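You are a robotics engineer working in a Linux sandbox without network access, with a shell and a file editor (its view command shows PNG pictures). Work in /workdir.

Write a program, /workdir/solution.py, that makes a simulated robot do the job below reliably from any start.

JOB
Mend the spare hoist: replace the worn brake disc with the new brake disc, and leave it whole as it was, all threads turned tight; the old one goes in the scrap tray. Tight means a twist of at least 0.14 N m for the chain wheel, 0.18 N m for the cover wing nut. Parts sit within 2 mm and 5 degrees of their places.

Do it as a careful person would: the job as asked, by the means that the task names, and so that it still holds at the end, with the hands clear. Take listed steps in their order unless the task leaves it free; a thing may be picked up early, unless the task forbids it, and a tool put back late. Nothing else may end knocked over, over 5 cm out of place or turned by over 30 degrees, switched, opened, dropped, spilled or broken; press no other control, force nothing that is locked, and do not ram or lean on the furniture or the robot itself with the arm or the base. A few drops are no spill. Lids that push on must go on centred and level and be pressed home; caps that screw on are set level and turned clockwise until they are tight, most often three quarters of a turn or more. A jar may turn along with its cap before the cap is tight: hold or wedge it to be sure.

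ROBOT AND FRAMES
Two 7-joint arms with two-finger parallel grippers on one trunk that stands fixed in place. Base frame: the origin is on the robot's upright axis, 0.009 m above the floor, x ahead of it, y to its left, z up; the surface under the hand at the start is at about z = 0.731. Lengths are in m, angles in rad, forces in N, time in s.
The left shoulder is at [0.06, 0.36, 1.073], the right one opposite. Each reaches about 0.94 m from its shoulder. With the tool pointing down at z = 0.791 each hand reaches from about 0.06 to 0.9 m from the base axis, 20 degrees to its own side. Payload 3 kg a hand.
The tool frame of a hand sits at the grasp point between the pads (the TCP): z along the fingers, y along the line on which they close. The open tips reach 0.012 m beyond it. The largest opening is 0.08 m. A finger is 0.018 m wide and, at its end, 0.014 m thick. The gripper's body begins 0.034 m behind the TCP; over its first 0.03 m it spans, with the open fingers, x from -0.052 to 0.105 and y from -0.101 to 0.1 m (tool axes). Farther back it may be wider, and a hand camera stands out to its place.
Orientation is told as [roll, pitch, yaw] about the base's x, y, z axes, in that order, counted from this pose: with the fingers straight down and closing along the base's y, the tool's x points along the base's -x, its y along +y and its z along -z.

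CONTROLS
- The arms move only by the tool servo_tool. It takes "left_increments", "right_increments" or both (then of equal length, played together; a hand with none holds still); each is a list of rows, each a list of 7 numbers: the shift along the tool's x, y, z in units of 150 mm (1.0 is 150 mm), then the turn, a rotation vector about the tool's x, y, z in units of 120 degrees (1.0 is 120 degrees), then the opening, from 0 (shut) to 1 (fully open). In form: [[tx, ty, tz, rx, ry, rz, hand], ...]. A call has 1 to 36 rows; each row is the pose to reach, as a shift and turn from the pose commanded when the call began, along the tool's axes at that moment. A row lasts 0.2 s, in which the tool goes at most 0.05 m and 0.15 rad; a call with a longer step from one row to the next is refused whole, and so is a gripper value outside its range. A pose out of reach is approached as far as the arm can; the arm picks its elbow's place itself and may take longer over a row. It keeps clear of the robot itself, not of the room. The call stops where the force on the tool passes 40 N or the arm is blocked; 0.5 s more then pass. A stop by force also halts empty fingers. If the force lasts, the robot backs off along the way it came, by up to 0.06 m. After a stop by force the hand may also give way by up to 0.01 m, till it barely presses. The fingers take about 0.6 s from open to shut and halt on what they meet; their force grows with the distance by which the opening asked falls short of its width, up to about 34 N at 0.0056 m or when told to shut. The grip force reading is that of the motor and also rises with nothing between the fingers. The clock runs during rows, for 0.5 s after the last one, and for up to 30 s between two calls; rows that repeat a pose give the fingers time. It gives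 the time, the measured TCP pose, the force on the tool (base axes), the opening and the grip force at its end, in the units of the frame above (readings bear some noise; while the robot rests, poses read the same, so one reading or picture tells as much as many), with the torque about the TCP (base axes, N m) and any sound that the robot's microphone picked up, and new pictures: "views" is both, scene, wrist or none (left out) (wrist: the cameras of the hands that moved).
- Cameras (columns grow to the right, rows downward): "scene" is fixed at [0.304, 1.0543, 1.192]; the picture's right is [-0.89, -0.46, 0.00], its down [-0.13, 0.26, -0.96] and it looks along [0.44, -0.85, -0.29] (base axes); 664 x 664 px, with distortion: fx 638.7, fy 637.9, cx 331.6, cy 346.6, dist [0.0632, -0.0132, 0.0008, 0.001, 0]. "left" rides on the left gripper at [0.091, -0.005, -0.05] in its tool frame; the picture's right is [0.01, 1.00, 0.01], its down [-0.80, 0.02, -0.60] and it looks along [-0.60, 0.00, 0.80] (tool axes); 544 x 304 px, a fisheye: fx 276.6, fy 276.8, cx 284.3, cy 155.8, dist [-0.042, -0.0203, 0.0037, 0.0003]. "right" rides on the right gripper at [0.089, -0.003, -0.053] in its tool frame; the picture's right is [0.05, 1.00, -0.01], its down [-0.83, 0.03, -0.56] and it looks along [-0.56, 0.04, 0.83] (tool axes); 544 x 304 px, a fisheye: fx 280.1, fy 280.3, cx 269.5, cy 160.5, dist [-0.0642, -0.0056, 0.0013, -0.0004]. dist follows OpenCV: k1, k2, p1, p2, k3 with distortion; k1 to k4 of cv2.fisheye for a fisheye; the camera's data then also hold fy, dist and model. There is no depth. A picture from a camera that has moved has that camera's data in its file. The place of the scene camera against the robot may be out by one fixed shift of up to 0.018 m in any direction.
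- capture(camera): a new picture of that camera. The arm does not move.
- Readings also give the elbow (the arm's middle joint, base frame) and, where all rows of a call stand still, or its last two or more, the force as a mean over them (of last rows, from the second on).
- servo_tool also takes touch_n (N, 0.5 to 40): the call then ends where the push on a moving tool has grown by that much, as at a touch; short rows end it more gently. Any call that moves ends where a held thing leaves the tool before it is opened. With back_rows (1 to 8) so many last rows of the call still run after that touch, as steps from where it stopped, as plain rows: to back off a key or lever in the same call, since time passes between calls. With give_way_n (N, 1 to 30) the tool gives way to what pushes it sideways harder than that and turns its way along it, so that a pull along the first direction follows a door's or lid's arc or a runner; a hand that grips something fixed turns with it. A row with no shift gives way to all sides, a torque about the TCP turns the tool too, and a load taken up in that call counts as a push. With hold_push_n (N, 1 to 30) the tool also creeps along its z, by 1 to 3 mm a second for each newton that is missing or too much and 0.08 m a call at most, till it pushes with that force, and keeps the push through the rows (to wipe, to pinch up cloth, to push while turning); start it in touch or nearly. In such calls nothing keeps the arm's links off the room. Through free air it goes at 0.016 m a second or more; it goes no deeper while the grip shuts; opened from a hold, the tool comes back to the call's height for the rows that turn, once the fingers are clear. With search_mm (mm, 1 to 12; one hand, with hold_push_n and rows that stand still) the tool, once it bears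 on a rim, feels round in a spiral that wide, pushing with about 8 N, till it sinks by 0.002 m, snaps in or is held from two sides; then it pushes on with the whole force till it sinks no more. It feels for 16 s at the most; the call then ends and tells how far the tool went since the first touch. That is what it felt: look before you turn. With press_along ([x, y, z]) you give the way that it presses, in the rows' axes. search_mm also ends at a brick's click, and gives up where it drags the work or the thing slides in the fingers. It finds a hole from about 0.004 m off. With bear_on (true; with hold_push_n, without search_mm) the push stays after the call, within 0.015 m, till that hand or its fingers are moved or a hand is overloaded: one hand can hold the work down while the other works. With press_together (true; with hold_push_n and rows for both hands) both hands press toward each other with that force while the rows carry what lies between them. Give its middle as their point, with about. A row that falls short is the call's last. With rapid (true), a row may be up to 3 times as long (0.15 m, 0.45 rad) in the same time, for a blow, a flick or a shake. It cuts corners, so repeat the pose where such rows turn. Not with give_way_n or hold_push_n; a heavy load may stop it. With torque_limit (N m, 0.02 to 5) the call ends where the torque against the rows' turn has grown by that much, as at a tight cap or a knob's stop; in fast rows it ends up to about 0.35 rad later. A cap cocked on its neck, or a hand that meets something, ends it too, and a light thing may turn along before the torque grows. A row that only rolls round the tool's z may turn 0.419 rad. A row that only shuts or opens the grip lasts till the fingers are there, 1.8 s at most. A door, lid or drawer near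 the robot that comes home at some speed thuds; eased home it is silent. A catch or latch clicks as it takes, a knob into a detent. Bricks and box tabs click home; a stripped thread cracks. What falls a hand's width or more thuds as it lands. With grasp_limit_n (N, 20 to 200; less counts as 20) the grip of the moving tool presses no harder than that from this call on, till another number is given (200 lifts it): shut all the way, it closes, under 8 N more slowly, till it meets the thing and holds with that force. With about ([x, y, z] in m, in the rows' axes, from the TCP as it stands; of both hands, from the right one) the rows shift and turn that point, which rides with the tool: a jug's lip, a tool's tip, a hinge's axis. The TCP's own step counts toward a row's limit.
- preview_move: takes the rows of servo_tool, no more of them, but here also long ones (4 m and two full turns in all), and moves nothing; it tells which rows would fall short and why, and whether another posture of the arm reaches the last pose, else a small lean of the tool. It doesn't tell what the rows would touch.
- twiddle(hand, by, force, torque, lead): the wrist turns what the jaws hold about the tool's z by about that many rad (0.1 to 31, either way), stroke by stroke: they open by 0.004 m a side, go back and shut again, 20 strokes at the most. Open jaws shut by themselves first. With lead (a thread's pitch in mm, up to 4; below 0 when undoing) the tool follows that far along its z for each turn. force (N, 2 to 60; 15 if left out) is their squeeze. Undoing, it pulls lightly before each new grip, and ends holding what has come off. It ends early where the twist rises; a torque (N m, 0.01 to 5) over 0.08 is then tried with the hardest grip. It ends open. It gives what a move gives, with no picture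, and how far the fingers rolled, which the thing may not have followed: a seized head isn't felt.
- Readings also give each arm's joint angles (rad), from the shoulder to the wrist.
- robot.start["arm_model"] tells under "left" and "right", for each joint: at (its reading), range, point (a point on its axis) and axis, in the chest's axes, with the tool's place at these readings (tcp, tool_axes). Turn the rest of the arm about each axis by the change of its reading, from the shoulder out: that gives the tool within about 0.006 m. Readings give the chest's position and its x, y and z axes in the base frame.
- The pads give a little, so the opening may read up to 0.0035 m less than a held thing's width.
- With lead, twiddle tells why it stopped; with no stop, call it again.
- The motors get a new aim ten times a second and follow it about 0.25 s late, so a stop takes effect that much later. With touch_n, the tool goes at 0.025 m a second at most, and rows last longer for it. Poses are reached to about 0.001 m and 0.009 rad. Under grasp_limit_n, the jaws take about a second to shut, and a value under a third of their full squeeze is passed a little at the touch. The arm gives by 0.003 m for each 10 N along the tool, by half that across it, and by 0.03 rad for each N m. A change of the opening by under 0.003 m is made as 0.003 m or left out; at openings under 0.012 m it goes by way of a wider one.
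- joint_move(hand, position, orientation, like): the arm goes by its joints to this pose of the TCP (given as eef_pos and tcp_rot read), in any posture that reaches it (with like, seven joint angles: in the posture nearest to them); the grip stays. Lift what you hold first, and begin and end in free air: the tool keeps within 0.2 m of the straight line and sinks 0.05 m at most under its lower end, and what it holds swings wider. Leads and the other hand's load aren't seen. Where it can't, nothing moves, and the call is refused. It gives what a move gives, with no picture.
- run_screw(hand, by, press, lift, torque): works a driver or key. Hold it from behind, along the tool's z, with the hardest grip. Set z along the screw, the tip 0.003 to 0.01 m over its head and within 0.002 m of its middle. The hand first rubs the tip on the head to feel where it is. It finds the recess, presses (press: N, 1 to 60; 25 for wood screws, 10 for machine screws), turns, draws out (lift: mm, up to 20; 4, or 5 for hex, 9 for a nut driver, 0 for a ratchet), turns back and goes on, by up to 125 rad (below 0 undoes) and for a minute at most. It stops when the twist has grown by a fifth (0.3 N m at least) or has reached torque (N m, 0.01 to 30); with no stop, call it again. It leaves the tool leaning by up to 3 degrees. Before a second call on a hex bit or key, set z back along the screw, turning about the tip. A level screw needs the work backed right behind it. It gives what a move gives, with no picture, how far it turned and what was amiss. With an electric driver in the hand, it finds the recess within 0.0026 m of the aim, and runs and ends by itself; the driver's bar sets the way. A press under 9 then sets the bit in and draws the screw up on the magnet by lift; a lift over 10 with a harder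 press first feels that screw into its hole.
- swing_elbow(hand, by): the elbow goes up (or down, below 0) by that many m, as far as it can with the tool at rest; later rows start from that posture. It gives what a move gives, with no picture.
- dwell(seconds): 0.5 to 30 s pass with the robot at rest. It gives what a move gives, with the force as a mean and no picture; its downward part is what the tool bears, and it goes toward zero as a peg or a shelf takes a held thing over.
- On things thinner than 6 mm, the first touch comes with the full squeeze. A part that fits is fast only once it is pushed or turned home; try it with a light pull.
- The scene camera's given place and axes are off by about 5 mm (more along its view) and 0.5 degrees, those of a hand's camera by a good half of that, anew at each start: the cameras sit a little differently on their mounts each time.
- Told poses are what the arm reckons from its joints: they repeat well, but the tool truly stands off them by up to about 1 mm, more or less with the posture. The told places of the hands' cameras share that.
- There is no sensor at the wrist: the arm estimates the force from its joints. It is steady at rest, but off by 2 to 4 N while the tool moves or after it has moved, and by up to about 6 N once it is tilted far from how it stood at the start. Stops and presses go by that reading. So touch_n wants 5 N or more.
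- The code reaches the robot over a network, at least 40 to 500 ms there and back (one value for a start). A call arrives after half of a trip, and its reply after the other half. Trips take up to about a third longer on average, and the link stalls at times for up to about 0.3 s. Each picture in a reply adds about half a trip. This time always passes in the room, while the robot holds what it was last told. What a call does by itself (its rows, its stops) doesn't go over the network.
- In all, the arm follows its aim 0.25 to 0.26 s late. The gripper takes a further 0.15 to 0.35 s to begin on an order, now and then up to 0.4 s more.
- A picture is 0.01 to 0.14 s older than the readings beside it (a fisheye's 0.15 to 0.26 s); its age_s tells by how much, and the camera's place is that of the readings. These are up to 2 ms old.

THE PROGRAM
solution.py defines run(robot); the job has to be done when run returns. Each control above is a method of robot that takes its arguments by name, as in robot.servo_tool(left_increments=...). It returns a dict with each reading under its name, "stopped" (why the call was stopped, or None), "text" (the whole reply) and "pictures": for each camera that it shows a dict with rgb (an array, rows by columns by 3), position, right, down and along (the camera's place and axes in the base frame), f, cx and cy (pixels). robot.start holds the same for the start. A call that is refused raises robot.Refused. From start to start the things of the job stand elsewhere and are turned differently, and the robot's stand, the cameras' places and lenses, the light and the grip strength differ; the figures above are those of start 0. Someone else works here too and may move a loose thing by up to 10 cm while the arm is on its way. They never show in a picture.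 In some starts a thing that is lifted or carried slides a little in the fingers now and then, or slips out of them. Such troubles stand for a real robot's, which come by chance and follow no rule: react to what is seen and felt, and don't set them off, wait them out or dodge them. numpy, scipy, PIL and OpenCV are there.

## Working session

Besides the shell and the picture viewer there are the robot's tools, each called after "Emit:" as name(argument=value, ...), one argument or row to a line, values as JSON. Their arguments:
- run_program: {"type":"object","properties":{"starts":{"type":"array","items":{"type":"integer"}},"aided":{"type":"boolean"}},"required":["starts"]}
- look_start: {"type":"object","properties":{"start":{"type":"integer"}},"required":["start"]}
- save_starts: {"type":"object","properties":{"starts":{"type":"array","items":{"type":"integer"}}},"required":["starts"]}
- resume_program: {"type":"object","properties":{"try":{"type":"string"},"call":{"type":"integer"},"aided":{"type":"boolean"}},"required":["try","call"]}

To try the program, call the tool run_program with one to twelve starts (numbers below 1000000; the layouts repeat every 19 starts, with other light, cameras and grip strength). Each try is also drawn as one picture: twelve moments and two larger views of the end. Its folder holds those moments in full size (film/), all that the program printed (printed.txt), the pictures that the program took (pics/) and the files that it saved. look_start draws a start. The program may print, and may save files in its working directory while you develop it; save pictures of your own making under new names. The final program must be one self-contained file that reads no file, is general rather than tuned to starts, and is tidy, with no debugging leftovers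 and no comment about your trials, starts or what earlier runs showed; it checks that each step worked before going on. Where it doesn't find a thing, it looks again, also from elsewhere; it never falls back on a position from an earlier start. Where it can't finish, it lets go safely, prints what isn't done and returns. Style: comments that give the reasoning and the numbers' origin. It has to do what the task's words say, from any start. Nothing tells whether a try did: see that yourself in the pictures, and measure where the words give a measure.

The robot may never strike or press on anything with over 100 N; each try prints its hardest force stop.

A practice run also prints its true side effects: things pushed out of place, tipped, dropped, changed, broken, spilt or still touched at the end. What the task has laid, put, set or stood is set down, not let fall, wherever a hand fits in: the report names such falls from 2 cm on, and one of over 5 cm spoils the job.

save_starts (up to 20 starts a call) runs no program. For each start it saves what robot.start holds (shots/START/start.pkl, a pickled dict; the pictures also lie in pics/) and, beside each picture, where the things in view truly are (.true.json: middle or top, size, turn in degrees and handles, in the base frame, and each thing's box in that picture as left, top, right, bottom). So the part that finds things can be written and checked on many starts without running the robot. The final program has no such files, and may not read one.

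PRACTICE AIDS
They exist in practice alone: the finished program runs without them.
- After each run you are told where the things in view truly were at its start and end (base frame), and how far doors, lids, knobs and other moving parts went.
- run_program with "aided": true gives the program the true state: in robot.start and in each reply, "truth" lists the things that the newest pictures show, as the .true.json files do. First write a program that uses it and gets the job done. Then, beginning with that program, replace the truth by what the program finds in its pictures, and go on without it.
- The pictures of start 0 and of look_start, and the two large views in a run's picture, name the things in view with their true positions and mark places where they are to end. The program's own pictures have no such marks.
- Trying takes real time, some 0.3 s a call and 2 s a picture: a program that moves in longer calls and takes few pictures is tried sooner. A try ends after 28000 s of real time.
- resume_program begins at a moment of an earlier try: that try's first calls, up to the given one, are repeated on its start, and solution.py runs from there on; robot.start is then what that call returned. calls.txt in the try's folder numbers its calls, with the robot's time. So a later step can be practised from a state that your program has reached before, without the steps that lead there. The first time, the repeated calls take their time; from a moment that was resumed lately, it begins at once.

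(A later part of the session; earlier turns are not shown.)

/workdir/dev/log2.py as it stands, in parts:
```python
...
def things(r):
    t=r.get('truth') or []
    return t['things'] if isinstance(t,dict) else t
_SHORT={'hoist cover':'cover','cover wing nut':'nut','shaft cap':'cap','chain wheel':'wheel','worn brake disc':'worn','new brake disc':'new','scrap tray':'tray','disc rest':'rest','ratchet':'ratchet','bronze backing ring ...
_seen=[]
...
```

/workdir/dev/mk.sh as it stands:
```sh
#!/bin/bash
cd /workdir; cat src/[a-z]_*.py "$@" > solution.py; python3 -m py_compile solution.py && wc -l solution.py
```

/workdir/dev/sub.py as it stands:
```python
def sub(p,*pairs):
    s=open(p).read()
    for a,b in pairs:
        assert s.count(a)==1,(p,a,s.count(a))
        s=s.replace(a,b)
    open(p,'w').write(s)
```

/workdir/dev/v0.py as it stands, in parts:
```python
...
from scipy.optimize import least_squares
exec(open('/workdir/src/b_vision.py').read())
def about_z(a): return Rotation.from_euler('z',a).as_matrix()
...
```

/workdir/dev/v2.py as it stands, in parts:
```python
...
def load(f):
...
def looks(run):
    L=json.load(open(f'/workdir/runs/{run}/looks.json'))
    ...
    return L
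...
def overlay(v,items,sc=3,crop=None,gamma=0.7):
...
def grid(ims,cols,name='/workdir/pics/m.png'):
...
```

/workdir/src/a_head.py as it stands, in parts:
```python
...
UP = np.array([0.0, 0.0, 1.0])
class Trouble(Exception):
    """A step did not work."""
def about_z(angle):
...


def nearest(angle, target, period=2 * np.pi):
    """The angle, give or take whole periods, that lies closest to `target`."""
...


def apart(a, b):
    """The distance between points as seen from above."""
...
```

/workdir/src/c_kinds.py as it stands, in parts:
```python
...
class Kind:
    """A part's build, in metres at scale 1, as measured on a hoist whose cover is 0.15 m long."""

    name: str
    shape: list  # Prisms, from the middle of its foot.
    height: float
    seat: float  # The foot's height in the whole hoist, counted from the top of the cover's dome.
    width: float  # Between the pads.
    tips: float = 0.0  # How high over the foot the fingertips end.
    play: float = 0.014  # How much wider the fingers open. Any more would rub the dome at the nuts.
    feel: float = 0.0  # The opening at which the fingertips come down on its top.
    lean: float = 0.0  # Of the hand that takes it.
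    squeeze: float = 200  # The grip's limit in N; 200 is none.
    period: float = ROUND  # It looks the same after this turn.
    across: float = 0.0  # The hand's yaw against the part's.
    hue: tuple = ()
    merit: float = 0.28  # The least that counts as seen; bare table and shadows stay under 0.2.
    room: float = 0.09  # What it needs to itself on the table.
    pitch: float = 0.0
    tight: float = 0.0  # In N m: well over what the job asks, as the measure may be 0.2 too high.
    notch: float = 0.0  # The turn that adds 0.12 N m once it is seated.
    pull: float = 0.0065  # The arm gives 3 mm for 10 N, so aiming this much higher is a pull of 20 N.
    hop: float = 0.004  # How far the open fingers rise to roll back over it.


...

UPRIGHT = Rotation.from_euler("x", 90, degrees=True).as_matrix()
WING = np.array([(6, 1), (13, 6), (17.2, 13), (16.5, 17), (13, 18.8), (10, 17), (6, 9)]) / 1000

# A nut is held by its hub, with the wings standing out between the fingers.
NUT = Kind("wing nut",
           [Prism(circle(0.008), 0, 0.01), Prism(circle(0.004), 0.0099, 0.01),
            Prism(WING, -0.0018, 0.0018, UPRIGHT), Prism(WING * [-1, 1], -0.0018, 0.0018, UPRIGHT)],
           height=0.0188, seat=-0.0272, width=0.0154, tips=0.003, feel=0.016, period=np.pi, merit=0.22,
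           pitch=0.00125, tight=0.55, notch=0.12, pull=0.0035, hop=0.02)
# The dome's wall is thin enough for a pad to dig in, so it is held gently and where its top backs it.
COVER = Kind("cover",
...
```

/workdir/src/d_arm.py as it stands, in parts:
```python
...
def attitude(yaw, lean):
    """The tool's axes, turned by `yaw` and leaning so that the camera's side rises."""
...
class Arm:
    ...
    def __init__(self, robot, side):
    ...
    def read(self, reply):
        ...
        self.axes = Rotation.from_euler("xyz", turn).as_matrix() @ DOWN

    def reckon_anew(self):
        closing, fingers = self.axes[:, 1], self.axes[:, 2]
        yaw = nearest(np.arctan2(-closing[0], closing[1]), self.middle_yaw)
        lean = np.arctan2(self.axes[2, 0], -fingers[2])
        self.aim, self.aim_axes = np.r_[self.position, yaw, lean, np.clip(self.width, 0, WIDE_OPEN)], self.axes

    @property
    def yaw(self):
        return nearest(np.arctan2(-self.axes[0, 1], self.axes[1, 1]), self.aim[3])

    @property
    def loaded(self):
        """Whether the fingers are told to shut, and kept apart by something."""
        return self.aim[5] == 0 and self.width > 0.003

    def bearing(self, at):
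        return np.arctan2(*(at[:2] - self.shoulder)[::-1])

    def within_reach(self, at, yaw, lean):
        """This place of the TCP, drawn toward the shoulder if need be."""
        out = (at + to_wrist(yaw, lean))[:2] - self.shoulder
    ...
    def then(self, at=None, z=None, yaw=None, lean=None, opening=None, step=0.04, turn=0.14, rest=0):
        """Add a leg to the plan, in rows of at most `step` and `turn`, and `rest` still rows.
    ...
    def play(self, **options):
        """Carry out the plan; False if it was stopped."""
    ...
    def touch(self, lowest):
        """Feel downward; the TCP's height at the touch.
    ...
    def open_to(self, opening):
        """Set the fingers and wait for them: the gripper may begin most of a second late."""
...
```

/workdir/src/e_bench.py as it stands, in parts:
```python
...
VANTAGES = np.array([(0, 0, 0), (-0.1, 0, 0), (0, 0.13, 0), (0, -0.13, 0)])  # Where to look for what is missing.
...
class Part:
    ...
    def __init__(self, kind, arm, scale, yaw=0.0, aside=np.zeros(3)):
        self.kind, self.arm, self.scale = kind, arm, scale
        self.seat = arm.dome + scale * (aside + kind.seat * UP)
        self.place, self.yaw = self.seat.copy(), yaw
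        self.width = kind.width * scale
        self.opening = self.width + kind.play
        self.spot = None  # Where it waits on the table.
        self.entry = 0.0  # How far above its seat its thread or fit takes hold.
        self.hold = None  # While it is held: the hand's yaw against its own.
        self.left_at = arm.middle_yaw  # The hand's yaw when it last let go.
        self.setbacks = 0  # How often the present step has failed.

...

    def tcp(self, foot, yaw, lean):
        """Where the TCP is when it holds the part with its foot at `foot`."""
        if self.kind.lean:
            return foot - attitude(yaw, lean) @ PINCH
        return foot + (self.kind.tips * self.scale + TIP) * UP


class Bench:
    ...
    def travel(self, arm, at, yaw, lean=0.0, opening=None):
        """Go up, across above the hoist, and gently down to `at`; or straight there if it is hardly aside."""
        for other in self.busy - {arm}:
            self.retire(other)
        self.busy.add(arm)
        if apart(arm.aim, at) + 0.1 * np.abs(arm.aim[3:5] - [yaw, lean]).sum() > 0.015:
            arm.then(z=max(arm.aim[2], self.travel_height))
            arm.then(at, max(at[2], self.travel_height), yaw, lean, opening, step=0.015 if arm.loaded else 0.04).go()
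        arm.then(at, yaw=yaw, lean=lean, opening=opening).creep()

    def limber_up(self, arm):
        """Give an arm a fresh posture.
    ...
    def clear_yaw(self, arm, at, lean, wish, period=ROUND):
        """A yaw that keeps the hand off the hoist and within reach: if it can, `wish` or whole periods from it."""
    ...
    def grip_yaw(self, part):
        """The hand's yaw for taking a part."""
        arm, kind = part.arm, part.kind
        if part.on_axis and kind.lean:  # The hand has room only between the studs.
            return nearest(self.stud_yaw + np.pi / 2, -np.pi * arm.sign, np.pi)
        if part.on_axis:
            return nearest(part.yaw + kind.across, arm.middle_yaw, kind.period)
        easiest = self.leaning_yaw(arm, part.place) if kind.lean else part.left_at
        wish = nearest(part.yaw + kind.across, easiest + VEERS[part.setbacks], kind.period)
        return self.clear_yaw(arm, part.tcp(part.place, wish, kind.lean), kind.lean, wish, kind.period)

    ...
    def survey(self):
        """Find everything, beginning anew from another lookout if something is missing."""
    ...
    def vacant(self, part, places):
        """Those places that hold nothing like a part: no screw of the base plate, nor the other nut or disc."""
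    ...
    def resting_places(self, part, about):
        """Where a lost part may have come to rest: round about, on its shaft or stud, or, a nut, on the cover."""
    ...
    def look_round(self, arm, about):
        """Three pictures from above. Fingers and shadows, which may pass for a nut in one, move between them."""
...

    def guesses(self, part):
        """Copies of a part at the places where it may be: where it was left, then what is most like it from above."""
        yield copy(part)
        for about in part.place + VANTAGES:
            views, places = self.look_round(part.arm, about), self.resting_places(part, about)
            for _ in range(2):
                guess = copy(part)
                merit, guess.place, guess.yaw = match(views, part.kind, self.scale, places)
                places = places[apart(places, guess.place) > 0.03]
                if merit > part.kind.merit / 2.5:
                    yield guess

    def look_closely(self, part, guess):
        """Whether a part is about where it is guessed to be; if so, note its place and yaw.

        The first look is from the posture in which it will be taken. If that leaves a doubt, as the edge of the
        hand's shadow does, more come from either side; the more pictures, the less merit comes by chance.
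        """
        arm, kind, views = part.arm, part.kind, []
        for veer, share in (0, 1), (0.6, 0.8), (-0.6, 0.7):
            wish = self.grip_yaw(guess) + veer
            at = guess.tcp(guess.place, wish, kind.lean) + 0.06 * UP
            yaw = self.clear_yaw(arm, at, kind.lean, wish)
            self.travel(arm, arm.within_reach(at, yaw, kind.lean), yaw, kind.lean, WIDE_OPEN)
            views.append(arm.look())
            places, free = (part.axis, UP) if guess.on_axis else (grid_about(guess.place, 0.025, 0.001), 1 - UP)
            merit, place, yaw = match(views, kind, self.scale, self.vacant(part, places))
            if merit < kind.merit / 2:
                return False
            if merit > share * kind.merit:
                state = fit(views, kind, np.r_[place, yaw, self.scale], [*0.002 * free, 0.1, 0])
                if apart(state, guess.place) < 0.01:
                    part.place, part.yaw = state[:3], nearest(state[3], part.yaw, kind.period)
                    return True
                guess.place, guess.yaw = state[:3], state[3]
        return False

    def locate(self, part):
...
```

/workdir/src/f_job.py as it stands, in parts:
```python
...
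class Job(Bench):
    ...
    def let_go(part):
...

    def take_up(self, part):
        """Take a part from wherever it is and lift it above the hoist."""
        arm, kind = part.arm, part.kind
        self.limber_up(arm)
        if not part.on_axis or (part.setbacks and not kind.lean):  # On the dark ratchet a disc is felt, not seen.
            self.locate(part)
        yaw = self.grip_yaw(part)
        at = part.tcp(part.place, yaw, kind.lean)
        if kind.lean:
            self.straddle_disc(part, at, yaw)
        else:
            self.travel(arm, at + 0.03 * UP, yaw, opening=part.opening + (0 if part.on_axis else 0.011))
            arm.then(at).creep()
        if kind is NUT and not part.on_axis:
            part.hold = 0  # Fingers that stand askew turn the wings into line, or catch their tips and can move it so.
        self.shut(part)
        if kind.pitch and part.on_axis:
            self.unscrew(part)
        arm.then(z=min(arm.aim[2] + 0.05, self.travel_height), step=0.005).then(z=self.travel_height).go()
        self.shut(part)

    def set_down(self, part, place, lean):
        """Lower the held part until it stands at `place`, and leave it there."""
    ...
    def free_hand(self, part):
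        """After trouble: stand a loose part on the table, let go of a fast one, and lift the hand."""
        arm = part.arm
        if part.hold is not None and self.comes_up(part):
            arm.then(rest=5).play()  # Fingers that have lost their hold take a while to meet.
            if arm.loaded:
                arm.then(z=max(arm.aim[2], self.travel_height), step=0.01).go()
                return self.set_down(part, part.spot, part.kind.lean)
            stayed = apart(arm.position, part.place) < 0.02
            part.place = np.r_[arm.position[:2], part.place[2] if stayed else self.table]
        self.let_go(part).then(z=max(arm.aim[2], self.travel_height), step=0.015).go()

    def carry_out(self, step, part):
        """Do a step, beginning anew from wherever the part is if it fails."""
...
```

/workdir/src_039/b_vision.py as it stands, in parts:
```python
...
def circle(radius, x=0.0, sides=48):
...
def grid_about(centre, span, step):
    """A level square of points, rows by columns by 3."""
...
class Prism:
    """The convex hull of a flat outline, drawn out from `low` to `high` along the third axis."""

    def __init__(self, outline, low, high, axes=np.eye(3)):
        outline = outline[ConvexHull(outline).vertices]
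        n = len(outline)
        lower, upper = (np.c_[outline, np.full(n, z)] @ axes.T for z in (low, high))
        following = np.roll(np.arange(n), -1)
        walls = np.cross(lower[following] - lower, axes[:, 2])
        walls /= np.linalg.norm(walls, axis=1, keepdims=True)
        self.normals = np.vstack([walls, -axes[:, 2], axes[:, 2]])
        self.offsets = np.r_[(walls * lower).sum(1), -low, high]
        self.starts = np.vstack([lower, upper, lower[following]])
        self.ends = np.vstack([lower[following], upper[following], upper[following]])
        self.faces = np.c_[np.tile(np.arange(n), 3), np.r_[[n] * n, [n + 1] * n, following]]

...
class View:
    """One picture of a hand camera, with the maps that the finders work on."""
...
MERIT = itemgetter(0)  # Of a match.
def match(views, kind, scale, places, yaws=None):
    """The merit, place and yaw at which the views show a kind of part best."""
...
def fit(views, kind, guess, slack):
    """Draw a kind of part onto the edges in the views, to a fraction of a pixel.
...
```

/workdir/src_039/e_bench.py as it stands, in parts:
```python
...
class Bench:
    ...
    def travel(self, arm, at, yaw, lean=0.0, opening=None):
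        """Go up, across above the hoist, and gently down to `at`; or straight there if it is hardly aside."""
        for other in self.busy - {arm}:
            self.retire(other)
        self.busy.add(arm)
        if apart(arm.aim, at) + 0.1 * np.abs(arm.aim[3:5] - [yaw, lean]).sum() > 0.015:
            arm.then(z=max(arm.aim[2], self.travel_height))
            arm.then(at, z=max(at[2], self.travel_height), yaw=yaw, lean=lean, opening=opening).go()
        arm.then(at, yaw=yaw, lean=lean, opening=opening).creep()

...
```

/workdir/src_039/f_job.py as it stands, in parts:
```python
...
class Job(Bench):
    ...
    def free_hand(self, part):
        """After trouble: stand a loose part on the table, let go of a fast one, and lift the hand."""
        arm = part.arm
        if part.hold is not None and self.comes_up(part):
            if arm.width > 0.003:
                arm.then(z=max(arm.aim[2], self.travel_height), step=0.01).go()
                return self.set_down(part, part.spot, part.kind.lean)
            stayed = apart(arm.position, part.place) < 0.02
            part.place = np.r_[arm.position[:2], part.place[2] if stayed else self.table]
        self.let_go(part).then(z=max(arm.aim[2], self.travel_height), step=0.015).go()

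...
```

View /workdir/pics/m.png

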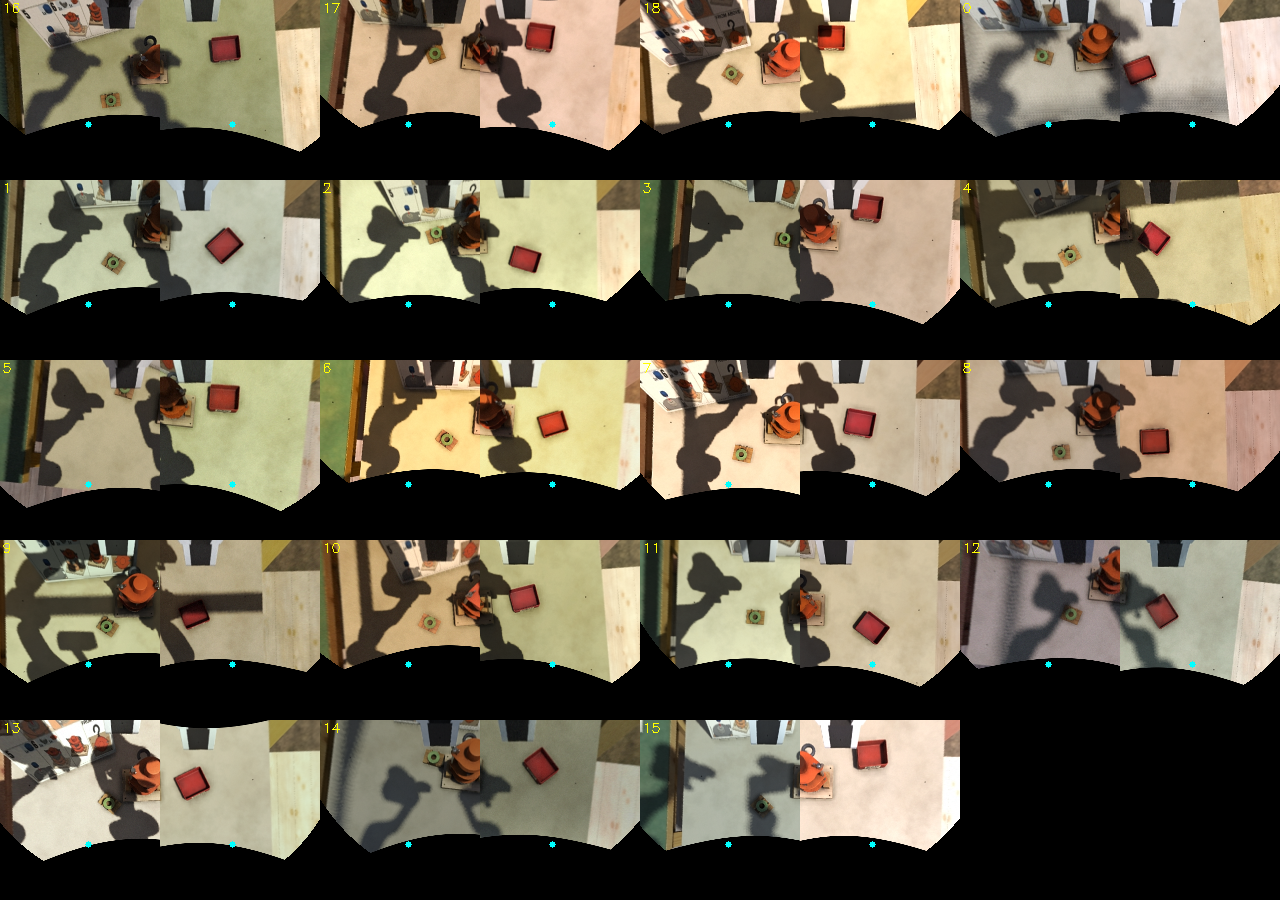

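```bash
cd /workdir && python3 - <<'E'
import pickle,numpy as np
np.set_printoptions(precision=2,suppress=True)
rows=pickle.load(open('dev/hues.pkl','rb'))
q=[0,1,2,10,50,90]
for name,ws in (('new disc',[(-6,12,-6),(-8,12,-4),(-9,12,-3),(-10,12,-2),(-11,12,-1),(-12,12,0)]),('shaft cap',[(-2,0,2),(-2.5,1,1.5),(-3,2,1),(-3.5,3.5,0)]),('cover',[(3.6,-3.6,0),(3,-2,-1)])):
    r=[x for x in rows if x[1]==name and (x[7]>0.28 or '149' in x[0])]
    d=np.array([np.log(x[5]+10)-np.log(x[6]+10) for x in r])
    for w in ws: s=d@w; print(name,w,np.percentile(s,q),'%.2f'%(s.std()/s.mean()))
E
```

```text
new disc (-6, 12, -6) [0.52 0.69 1.03 1.43 2.05 3.16] 0.32
new disc (-8, 12, -4) [1.07 1.13 1.3  1.65 2.3  3.33] 0.29
new disc (-9, 12, -3) [1.19 1.37 1.47 1.76 2.43 3.4 ] 0.28
new disc (-10, 12, -2) [1.27 1.4  1.52 1.87 2.53 3.57] 0.28
new disc (-11, 12, -1) [1.3  1.37 1.46 1.9  2.65 3.77] 0.29
new disc (-12, 12, 0) [1.22 1.4  1.43 1.94 2.74 3.93] 0.30
shaft cap (-2, 0, 2) [1.55 1.64 1.68 1.76 2.06 2.58] 0.15
shaft cap (-2.5, 1, 1.5) [1.51 1.58 1.59 1.68 2.04 2.55] 0.16
shaft cap (-3, 2, 1) [1.44 1.47 1.48 1.57 1.99 2.62] 0.18
shaft cap (-3.5, 3.5, 0) [0.99 1.03 1.06 1.22 1.67 2.2 ] 0.23
cover (3.6, -3.6, 0) [0.06 0.1  0.23 0.57 1.69 2.33] 0.40
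cover (3, -2, -1) [0.11 0.21 0.38 0.75 1.79 2.58] 0.37
```

```bash
cd /workdir && rm -rf src_045 && cp -r src src_045 && python3 - <<'E'
exec(open('dev/sub.py').read())
sub('src/b_vision.py',
('''    def __init__(self, outline, low, high, axes=np.eye(3)):
''','''    def __init__(self, outline, low, high, axes=np.eye(3), origin=np.zeros(3)):
'''),
('''        lower, upper = (np.c_[outline, np.full(n, z)] @ axes.T for z in (low, high))
''','''        lower, upper = (origin + np.c_[outline, np.full(n, z)] @ axes.T for z in (low, high))
'''),
('''        self.offsets = np.r_[(walls * lower).sum(1), -low, high]
''','''        self.offsets = (self.normals * np.vstack([lower, lower[0], upper[0]])).sum(1)
'''))
sub('src/c_kinds.py',
('''    hue: tuple = ()
''','''    hue: tuple = ()
    fallen: tuple = ()  # The other ways in which it can lie, each as a kind of its own.
'''),
('(-6, 12, -6)','(-12, 14, -2)'),
('''UPRIGHT = Rotation.from_euler("x", 90, degrees=True).as_matrix()
WING = np.array([(6, 1), (13, 6), (17.2, 13), (16.5, 17), (13, 18.8), (10, 17), (6, 9)]) / 1000

# A nut is held by its hub, with the wings standing out between the fingers.
NUT = Kind("wing nut",
           [Prism(circle(0.008), 0, 0.01), Prism(circle(0.004), 0.0099, 0.01),
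            Prism(WING, -0.0018, 0.0018, UPRIGHT), Prism(WING * [-1, 1], -0.0018, 0.0018, UPRIGHT)],
           height=0.0188, seat=-0.0272, width=0.0154, tips=0.003, feel=0.016, period=np.pi, merit=0.22,
           pitch=0.00125, tight=0.55, notch=0.12, pull=0.0035, hop=0.02)
''','''
def wing_nut(tilt=0, roll=0, height=0.013):
    """A nut, rolled about its axis and then tilted (in degrees), with the point between its wing tips at `height`."""
    wing = np.array([(6, 1), (13, 6), (17.2, 13), (16.5, 17), (13, 18.8), (10, 17), (6, 9)]) / 1000
    axes = Rotation.from_euler("zx", (roll, tilt), degrees=True).as_matrix()
    foot = height * UP - 0.013 * axes[:, 2]
    return [Prism(circle(0.008), 0, 0.01, axes, foot), Prism(circle(0.004), 0.0099, 0.01, axes, foot),
            *(Prism(wing * [side, 1], -0.0018, 0.0018, axes[:, [0, 2, 1]] * [1, 1, -1], foot) for side in (1, -1))]


# A nut is held by its hub, with the wings standing out between the fingers.
NUT = Kind("wing nut", wing_nut(),
           height=0.0188, seat=-0.0272, width=0.0154, tips=0.003, feel=0.016, period=np.pi, merit=0.22,
           pitch=0.00125, tight=0.55, notch=0.12, pull=0.0035, hop=0.02)
# After a fall it may lie on both wings and its hub's rim, or on either wing and its hub's side.
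NUT.fallen = tuple(replace(NUT, shape=wing_nut(*pose), period=2 * np.pi, across=np.pi / 2)
                   for pose in ((124, 0, 0.005), (90, 21, 0.008), (90, -21, 0.008)))
'''))
sub('src/e_bench.py',
('''            arm.then(at, max(at[2], self.travel_height), yaw, lean, opening, step=0.015 if arm.loaded else 0.04).go()
''','''            arm.then(at, z=max(at[2], self.travel_height), yaw=yaw, lean=lean, opening=opening).go()
'''),
('''        self.place, self.yaw = self.seat.copy(), yaw
''','''        self.place, self.yaw = self.seat.copy(), yaw
        self.pose = kind  # Or one of its fallen ones.
'''),
('''        """The hand's yaw for taking a part."""
        arm, kind = part.arm, part.kind
''','''        """The hand's yaw for taking a part."""
        arm, kind = part.arm, part.pose
'''),
('''    def guesses(self, part):
        """Copies of a part at the places where it may be: where it was left, then what is most like it from above."""
        yield copy(part)
        for about in part.place + VANTAGES:
            views, places = self.look_round(part.arm, about), self.resting_places(part, about)
            for _ in range(2):
                guess = copy(part)
                merit, guess.place, guess.yaw = match(views, part.kind, self.scale, places)
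''','''    def likeliest(self, part, views, places):
        """The best match's merit, and a copy of the part that lies so."""
        guess = copy(part)
        matches = [(*match(views, pose, self.scale, places), pose) for pose in part.poses]
        merit, guess.place, guess.yaw, guess.pose = max(matches, key=MERIT)
        return merit, guess

    def guesses(self, part):
        """Copies of a part at the places where it may be: where it was left, then what is most like it from above."""
        yield copy(part)
        for about in part.place + VANTAGES:
            views, places = self.look_round(part.arm, about), self.resting_places(part, about)
            for _ in range(2):
                merit, guess = self.likeliest(part, views, places)
'''),
('''            merit, place, yaw = match(views, kind, self.scale, self.vacant(part, places))
            if merit < kind.merit / 2:
                return False
            if merit > share * kind.merit:
                state = fit(views, kind, np.r_[place, yaw, self.scale], [*0.002 * free, 0.1, 0])
                if apart(state, guess.place) < 0.01:
                    part.place, part.yaw = state[:3], nearest(state[3], part.yaw, kind.period)
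                    return True
                guess.place, guess.yaw = state[:3], state[3]
''','''            merit, seen = self.likeliest(part, views, self.vacant(part, places))
            if merit < kind.merit / 2:
                return False
            if merit > share * kind.merit:
                # From one side alone, a fallen nut looks like one that stands.
                if apart(seen.place, guess.place) < 0.01 and (veer or len(part.poses) == 1):
                    state = fit(views, seen.pose, np.r_[seen.place, seen.yaw, self.scale], [*0.002 * free, 0.1, 0])
                    part.place, part.pose = state[:3], seen.pose
                    part.yaw = nearest(state[3], part.yaw, seen.pose.period)
                    return True
                guess = seen
'''),
('''    def tcp(self, foot, yaw, lean):
''','''    @property
    def poses(self):
        """The ways in which it may lie. It does not fall over unless something has gone wrong."""
        return (self.kind, *self.kind.fallen) if self.setbacks else (self.kind,)

    def tcp(self, foot, yaw, lean):
'''))
sub('src/d_arm.py',
('''    @property
    def loaded(self):
        """Whether the fingers are told to shut, and kept apart by something."""
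        return self.aim[5] == 0 and self.width > 0.003

''',''))
sub('src/f_job.py',('''            if arm.loaded:
''','''            if arm.width > 0.003:
'''),
('''    def take_up(self, part):
''','''    def stand_up(self, nut):
        """Take a fallen nut by its wing tips, lean the hand over its hub, and let it tip onto its foot.

        It rights itself from within 45 degrees. The hand's body leaves just enough room over the table for that.
        """
        arm, yaw = nut.arm, self.grip_yaw(nut)
        back, over, pinch = np.radians(-17), np.radians(72), np.array([0.003, 0, 0.0105])
        at = nut.place + 0.004 * UP - attitude(yaw, back) @ pinch
        self.travel(arm, at + 0.03 * UP, yaw, back, 0.05)
        arm.then(z=arm.touch(at[2] - 0.005) + 0.0005, rest=1).then(opening=0, rest=3).play(grasp_limit_n=NUT.squeeze)
        if arm.width < 0.01:
            raise Trouble("the fingers missed its wings")
        nut.hold, nut.pose = np.pi / 2, NUT
        arm.then(z=arm.aim[2] + 0.03, step=0.005)
        yaw = arm.bearing(nut.spot) - arm.sign * np.pi / 2  # So the wrist goes away from the hoist.
        at = nut.spot + 0.036 * UP - attitude(yaw, over) @ pinch
        self.travel(arm, at + 0.035 * UP, yaw, over)
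        arm.then(at, step=0.0012, rest=2).play(touch_n=8)
        nut.place = nut.spot
        self.let_go(nut).then(z=self.travel_height).go()
        self.limber_up(arm)
        self.locate(nut)
        if nut.pose is not NUT:
            raise Trouble("it fell over again")

    def take_up(self, part):
'''),
('''            self.locate(part)
        yaw = self.grip_yaw(part)
        at = part.tcp(part.place, yaw, kind.lean)
''','''            self.locate(part)
        if part.pose is not kind:
            self.stand_up(part)
        yaw = self.grip_yaw(part)
        at = part.tcp(part.place, yaw, kind.lean)
'''))
E
awk 'length>120' src/*.py; cat > dev/tip1.py <<'E'
exec(open('/workdir/dev/v2.py').read())
ims=[]
def go(run,idx,about,scale,span,step):
    L=looks(run); views=[View(load(L[i]['file']),np.array(L[i]['mount'])) for i in idx]
    t=time.time(); R=[match(views,k,scale,grid_about(np.array(about),span,step)) for k in (NUT,*NUT.fallen)]
    k=int(np.argmax([r[0] for r in R])); print(run,idx,[round(float(r[0]),2) for r in R],(R[k][1]*1000).round(),round(R[k][2],2),'%.0fs'%(time.time()-t))
    ims.append(overlay(views[-1],[((NUT,*NUT.fallen)[k].shape,R[k][1],about_z(R[k][2]),scale)],4,(300,260)))
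def sv(run): return [float(x) for x in [l for l in open(f'/workdir/runs/{run}/log.txt') if l.startswith('## survey')][-1].split()[2:5]]
s,_,z=sv('045_start154')
for idx in ([31],[32],[33],[31,32],[38,39],[39,40]): go('045_start154',idx,[0.535,0,z],s,0.025,0.001)
go('045_start154',[34,35,36],[0.5,-0.03,z],s,0.07,0.002)
L=looks('043_start147'); c=[i for i,l in enumerate(L) if 'closely' in l['tag'] and 800<l['t']<865]; print(c)
s,_,z=sv('043_start147')
go('043_start147',c[-1:],[0.588,-0.065,z],s,0.025,0.001)
grid(ims,4)
E
python3 dev/tip1.py
```

```text
045_start154 [31] [0.17, 0.2, 0.33, 0.17] [533.   2. 734.] 4.29 2s
045_start154 [32] [0.19, 0.21, 0.33, 0.26] [533.   3. 734.] 4.29 2s
045_start154 [33] [0.13, 0.28, 0.34, 0.2] [533.   2. 734.] 4.29 2s
045_start154 [31, 32] [0.13, 0.15, 0.3, 0.16] [533.   2. 734.] 4.29 4s
045_start154 [38, 39] [0.13, 0.13, 0.27, 0.14] [533.   2. 734.] 4.16 4s
045_start154 [39, 40] [0.11, 0.14, 0.23, 0.14] [533.   2. 734.] 4.16 4s
045_start154 [34, 35, 36] [0.11, 0.18, 0.25, 0.2] [534.   2. 734.] 4.16 9s
[45, 46, 47]
043_start147 [47] [0.12, 0.32, 0.19, 0.17] [588. -62. 746.] 2.6 2s
```

View /workdir/pics/m.png

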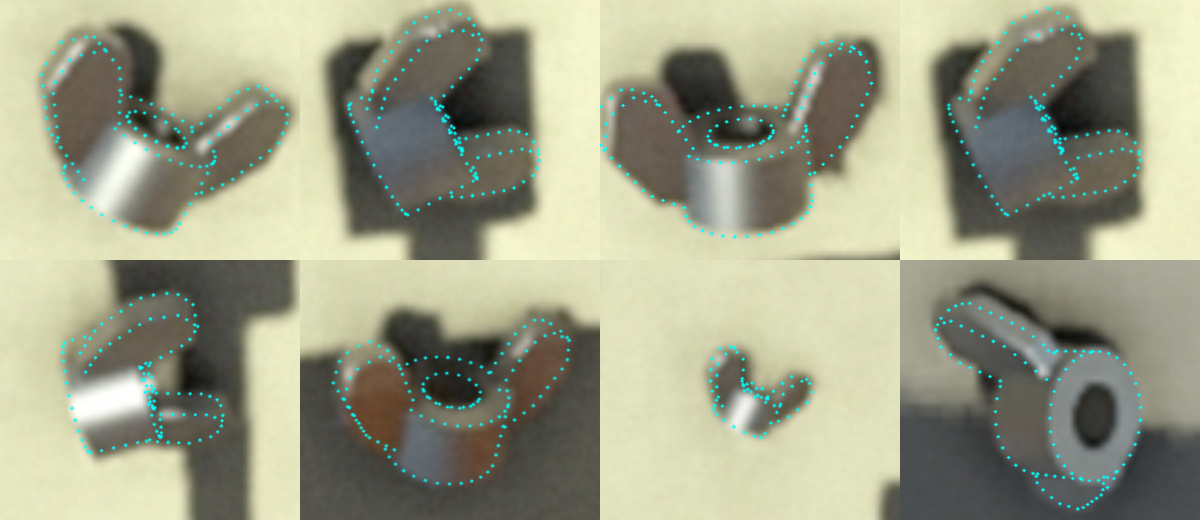

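```bash
cd /workdir && cat > dev/tip2.py <<'E'
exec(open('/workdir/dev/v2.py').read())
def sv(run): return [float(x) for x in [l for l in open(f'/workdir/runs/{run}/log.txt') if l.startswith('## survey')][-1].split()[2:5]]
def scan(run,idx,p,yaw,poses,extra=None):
    s,_,z=sv(run); L=looks(run); views=[View(load(L[i]['file']),np.array(L[i]['mount'])) for i in idx]; R=[]
    for pose in poses:
        sh=wing_nut(*pose)
        if extra:
            axes=Rotation.from_euler("zx",(pose[1],pose[0]),degrees=True).as_matrix(); sh=sh+[Prism(circle(extra),0,1e-4,axes,pose[2]*UP-0.013*axes[:,2])]
        r=match(views,replace(NUT,shape=sh),s,grid_about(np.r_[p,z],0.002,0.0005),list(yaw+np.arange(-3,4)*0.04)); R.append((round(float(r[0]),3),pose))
    print(extra,sorted(R)[::-1][:5])
scan('045_start154',[31,32,33,38,39,40],[0.533,0.002],4.22,list(product((86,90,94),(21,24,27,30),(0.0075,0.008,0.0085,0.009))))
for e in (None,0.003,0.0035): scan('043_start147',[45,46,47],[0.588,-0.062],2.6,list(product((120,124,128),(0,),(0.0045,0.005,0.0055,0.006))),e)
E
python3 dev/tip2.py
```

```text
None [(0.281, (90, 21, 0.0085)), (0.277, (94, 27, 0.008)), (0.276, (94, 24, 0.008)), (0.274, (94, 27, 0.0085)), (0.274, (90, 24, 0.0085))]
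None [(0.434, (124, 0, 0.0055)), (0.426, (124, 0, 0.006)), (0.425, (128, 0, 0.0055)), (0.421, (124, 0, 0.005)), (0.416, (128, 0, 0.006))]
0.003 [(0.467, (124, 0, 0.0055)), (0.458, (124, 0, 0.005)), (0.456, (124, 0, 0.006)), (0.455, (128, 0, 0.005)), (0.453, (128, 0, 0.0055))]
0.0035 [(0.487, (124, 0, 0.0055)), (0.479, (124, 0, 0.006)), (0.474, (124, 0, 0.005)), (0.472, (128, 0, 0.005)), (0.47, (128, 0, 0.0045))]
```

```bash
cd /workdir && python3 - <<'E'
exec(open('dev/sub.py').read())
sub('src/c_kinds.py',
('Prism(circle(0.004), 0.0099, 0.01, axes, foot)','Prism(circle(0.004), 0, 0.01, axes, foot)'),
('((124, 0, 0.005), (90, 21, 0.008), (90, -21, 0.008))','((124, 0, 0.0055), (90, 23, 0.0085), (90, -23, 0.0085))'))
E
cat > dev/drop4.py <<'E'


# righting of tipped nuts
def run(robot):
    job=Job(robot); job.survey()
    rng=np.random.default_rng(int(job.dome[0]*1e7))
    def truth(near):
        T=[o for o in things(robot.capture(camera='scene')) if o['name']=='cover wing nut']
        return min(T,key=lambda o:apart(np.array(o['centre']),near))
    _su=Job.stand_up
    def stand_up(self,nut):
        o=truth(nut.place); print('[%d/%d>'%(o['tilt'],[p is nut.pose for p in NUT.fallen].index(True)),end='')
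        try: _su(self,nut)
        finally: o=truth(nut.place); print('%d %.3f]'%(o['tilt'],apart(np.array(o['centre']),nut.spot)),end=' ')
    Job.stand_up=stand_up
    for nut in job.parts[:2]:
        arm=nut.arm
        try:
            job.carry_out(job.take_up,nut)
            for k in range(3):
                a=rng.uniform(-0.9,0.9); mid=np.r_[job.dome[:2]-rng.uniform(0.15,0.24)*np.array([np.cos(a),np.sin(a)]),job.table+0.07]
                if apart(mid,job.tray)<0.15 or apart(mid,job.parts[-1].place)<0.12 or apart(mid,arm.shoulder)>0.7 or min(apart(mid,n.place) for n in job.parts[:2] if n is not nut)<0.08: mid[:2]=nut.spot[:2]
                job.travel(arm,mid,job.clear_yaw(arm,mid,1.0,arm.bearing(mid)-arm.sign*rng.uniform(1.4,2.2)),1.0)
                arm.open_to(0.03).then(z=job.travel_height).go(); nut.hold=None; nut.place=np.r_[mid[:2],job.table]
                first=[1]
                def step(nut):
                    if first: first.pop(); raise Trouble('drop %d'%truth(mid)['tilt'])
                    job.take_up(nut)
                job.carry_out(step,nut)
            job.set_down(nut,nut.spot,0)
        except Trouble as t: print('TROUBLE',t)
        print()
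_p=print
def print(*a,**k):
    if a and str(a[0]).startswith('Trouble with the wing nut: '): _p(a[0][27:],end=' ')
    else: _p(*a,**k)
E
dev/mk.sh dev/log2.py dev/drop4.py
```

```text
1258 solution.py
```

Emit:
run_program(
  starts=[0,5,14,17],
  aided=true,
)

```text
start 0: the program ran to its end; ended at 8115 s after 2051 calls; force stops 0; side effects: none; picture: runs/046_start0/film.png
truly, at the start (base frame, m): bronze backing ring middle [0.732, 0.133, 0.819], turned -85.0 degrees; ratchet middle [0.732, 0.133, 0.826], turned -85.0 degrees; new brake disc middle [0.721, 0.386, 0.75], turned 64.0 degrees; hoist cover middle [0.732, 0.133, 0.868], turned -85.0 degrees; chain wheel middle [0.732, 0.133, 0.853], turned -85.0 degrees; cover wing nut middle [0.726, 0.195, 0.873], turned 176.0 degrees; cover wing nut middle [0.738, 0.071, 0.872], turned -91.0 degrees; worn brake disc middle [0.732, 0.133, 0.833], turned -85.0 degrees; hoist scrap top [0.646, -0.1, 0.735], turned -69.0 degrees; scrap tray middle [0.646, -0.1, 0.745], turned -69.0 degrees
truly, at the end (base frame, m): bronze backing ring middle [0.732, 0.133, 0.819], turned -85.0 degrees; ratchet middle [0.732, 0.133, 0.826], turned -85.0 degrees; new brake disc middle [0.721, 0.386, 0.75], turned 64.0 degrees; hoist cover middle [0.732, 0.134, 0.868], turned -85.0 degrees; chain wheel middle [0.732, 0.133, 0.853], turned -85.0 degrees; cover wing nut middle [0.558, 0.075, 0.74], turned 54.0 degrees; cover wing nut middle [0.648, 0.076, 0.739], turned 47.0 degrees; worn brake disc middle [0.732, 0.133, 0.833], turned -85.0 degrees; hoist scrap top [0.645, -0.099, 0.735], turned -69.0 degrees; scrap tray middle [0.645, -0.099, 0.745], turned -69.0 degrees; disc rest middle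 [0.724, 0.385, 0.739], turned -105.0 degrees
drop 180. the wing nut is not to be seen. the wing nut is not to be seen. the wing nut is not to be seen. the wing nut is not to be seen. the wing nut is not to be seen. the wing nut is not to be seen. the wing nut is not to be seen. the wing nut is not to be seen. [0/0>0 0.231] the fingers missed its wings. [180/0>180 0.069] the fingers missed its wings. the wing nut is not to be seen. TROUBLE every try with the wing nut failed

drop 180. [90/2>90 0.279] the fingers missed its wings. [90/2>90 0.279] the fingers missed its wings. [90/2>90 0.279] the fingers missed its wings. [90/2>90 0.279] the fingers missed its wings. [90/2>90 0.279] the fingers missed its wings. [90/2>90 0.279] the fingers missed its wings. [90/2>90 0.279] the fingers missed its wings. [90/2>90 0.279] the fingers missed its wings. [90/2>90 0.279] the fingers missed its wings. [90/2>90 0.279] the fingers missed its wings. [90/2>90 0.279] the fingers missed its wings. TROUBLE every try with the wing nut failed

start 5: the program crashed; ended at 2790 s after 755 calls; force stops 0; side effects: none; picture: runs/046_start5/film.png
truly, at the start (base frame, m): bronze backing ring middle [0.747, -0.075, 0.829], turned -96.0 degrees; ratchet middle [0.747, -0.075, 0.836], turned -96.0 degrees; new brake disc middle [0.848, 0.182, 0.76], turned 49.0 degrees; hoist cover middle [0.747, -0.075, 0.877], turned -96.0 degrees; chain wheel middle [0.747, -0.075, 0.862], turned -96.0 degrees; cover wing nut middle [0.753, -0.013, 0.88], turned -96.0 degrees; cover wing nut middle [0.74, -0.136, 0.88], turned -96.0 degrees; hoist scrap top [0.795, -0.31, 0.746], turned -94.0 degrees
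truly, at the end (base frame, m): 
drop 180. the wing nut is not to be seen. the wing nut is not to be seen. the wing nut is not to be seen. the wing nut is not to be seen. [180/1>124 0.001] it fell over again. [124/0>0 0.013] Traceback (most recent call last):
  File "<frozen runpy>", line 203, in _run_module_as_main
  File "<frozen runpy>", line 88, in _run_code
  File "solution.py", line 1251, in run
    job.carry_out(step,nut)
    ~~~~~~~~~~~~~^^^^^^^^^^
  File "solution.py", line 1146, in carry_out
    return step(part)
  File "solution.py", line 1249, in step
    if first: first.pop(); raise Trouble('drop %d'%truth(mid)['tilt'])
                                                   ~~~~~^^^^^
  File "solution.py", line 1231, in truth
    return min(T,key=lambda o:apart(np.array(o['centre']),near))
ValueError: min() iterable argument is empty

start 14: the program crashed; ended at 480 s after 178 calls; force stops 0; side effects: none; picture: runs/046_start14/film.png
truly, at the start (base frame, m): bronze backing ring middle [0.728, 0.088, 0.839], turned -97.0 degrees; ratchet middle [0.728, 0.088, 0.847], turned -97.0 degrees; new brake disc middle [0.798, 0.233, 0.767], turned -127.0 degrees; hoist cover middle [0.728, 0.088, 0.891], turned -97.0 degrees; chain wheel middle [0.728, 0.088, 0.875], turned -97.0 degrees; cover wing nut middle [0.735, 0.154, 0.895], turned -133.0 degrees; cover wing nut middle [0.72, 0.023, 0.897], turned -38.0 degrees; worn brake disc middle [0.728, 0.088, 0.854], turned -97.0 degrees; hoist scrap top [0.757, -0.297, 0.751], turned -143.0 degrees; disc rest middle [0.803, 0.235, 0.755], turned -106.0 degrees
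truly, at the end (base frame, m): 
drop 0. Traceback (most recent call last):
  File "<frozen runpy>", line 203, in _run_module_as_main
  File "<frozen runpy>", line 88, in _run_code
  File "solution.py", line 1251, in run
    job.carry_out(step,nut)
    ~~~~~~~~~~~~~^^^^^^^^^^
  File "solution.py", line 1146, in carry_out
    return step(part)
  File "solution.py", line 1249, in step
    if first: first.pop(); raise Trouble('drop %d'%truth(mid)['tilt'])
                                                   ~~~~~^^^^^
  File "solution.py", line 1231, in truth
    return min(T,key=lambda o:apart(np.array(o['centre']),near))
ValueError: min() iterable argument is empty

start 17: the program ran to its end; ended at 3374 s after 1096 calls; force stops 0; side effects: none; picture: runs/046_start17/film.png
truly, at the start (base frame, m): bronze backing ring middle [0.724, -0.003, 0.83], turned -97.0 degrees; ratchet middle [0.724, -0.003, 0.837], turned -97.0 degrees; new brake disc middle [0.725, 0.228, 0.759], turned -88.0 degrees; hoist cover middle [0.724, -0.003, 0.879], turned -97.0 degrees; chain wheel middle [0.724, -0.003, 0.864], turned -97.0 degrees; cover wing nut middle [0.732, 0.06, 0.885], turned 165.0 degrees; cover wing nut middle [0.716, -0.067, 0.883], turned -97.0 degrees; worn brake disc middle [0.724, -0.003, 0.844], turned -97.0 degrees; hoist scrap top [0.806, -0.294, 0.744], turned -98.0 degrees; disc rest middle [0.73, 0.229, 0.748], turned -69.0 degrees
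truly, at the end (base frame, m): bronze backing ring middle [0.724, -0.003, 0.83], turned -97.0 degrees; ratchet middle [0.724, -0.003, 0.837], turned -97.0 degrees; new brake disc middle [0.725, 0.228, 0.759], turned -88.0 degrees; hoist cover middle [0.724, -0.003, 0.879], turned -97.0 degrees; chain wheel middle [0.724, -0.003, 0.864], turned -97.0 degrees; cover wing nut middle [0.626, -0.06, 0.748], turned 33.0 degrees; cover wing nut middle [0.534, -0.204, 0.749], turned 1.0 degrees; worn brake disc middle [0.724, -0.003, 0.844], turned -97.0 degrees; hoist scrap top [0.806, -0.294, 0.744], turned -98.0 degrees; scrap tray middle [0.806, -0.294, 0.754], turned -98.0 degrees
drop 124. [124/0>124 0.108] the fingers missed its wings. [124/0>124 0.108] the fingers missed its wings. [124/0>124 0.108] the fingers missed its wings. [90/2>90 0.107] the fingers missed its wings. [90/2>90 0.107] the fingers missed its wings. [90/2>90 0.107] the fingers missed its wings. [90/2>90 0.107] the fingers missed its wings. [90/2>90 0.107] the fingers missed its wings. [90/2>90 0.107] the fingers missed its wings. [90/2>90 0.107] the fingers missed its wings. [90/2>90 0.107] the fingers missed its wings. TROUBLE every try with the wing nut failed

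drop 180. the fingers did not close on it squarely. [180/0>124 0.003] it fell over again. [124/0>180 0.007] it slipped out of the right hand. [180/1>124 0.055] it fell over again. [124/0>90 0.171] it slipped out of the right hand. [124/0>0 0.013] drop 90. [90/1>0 0.116] it slipped out of the right hand. drop 180. [180/0>0 0.041]
```

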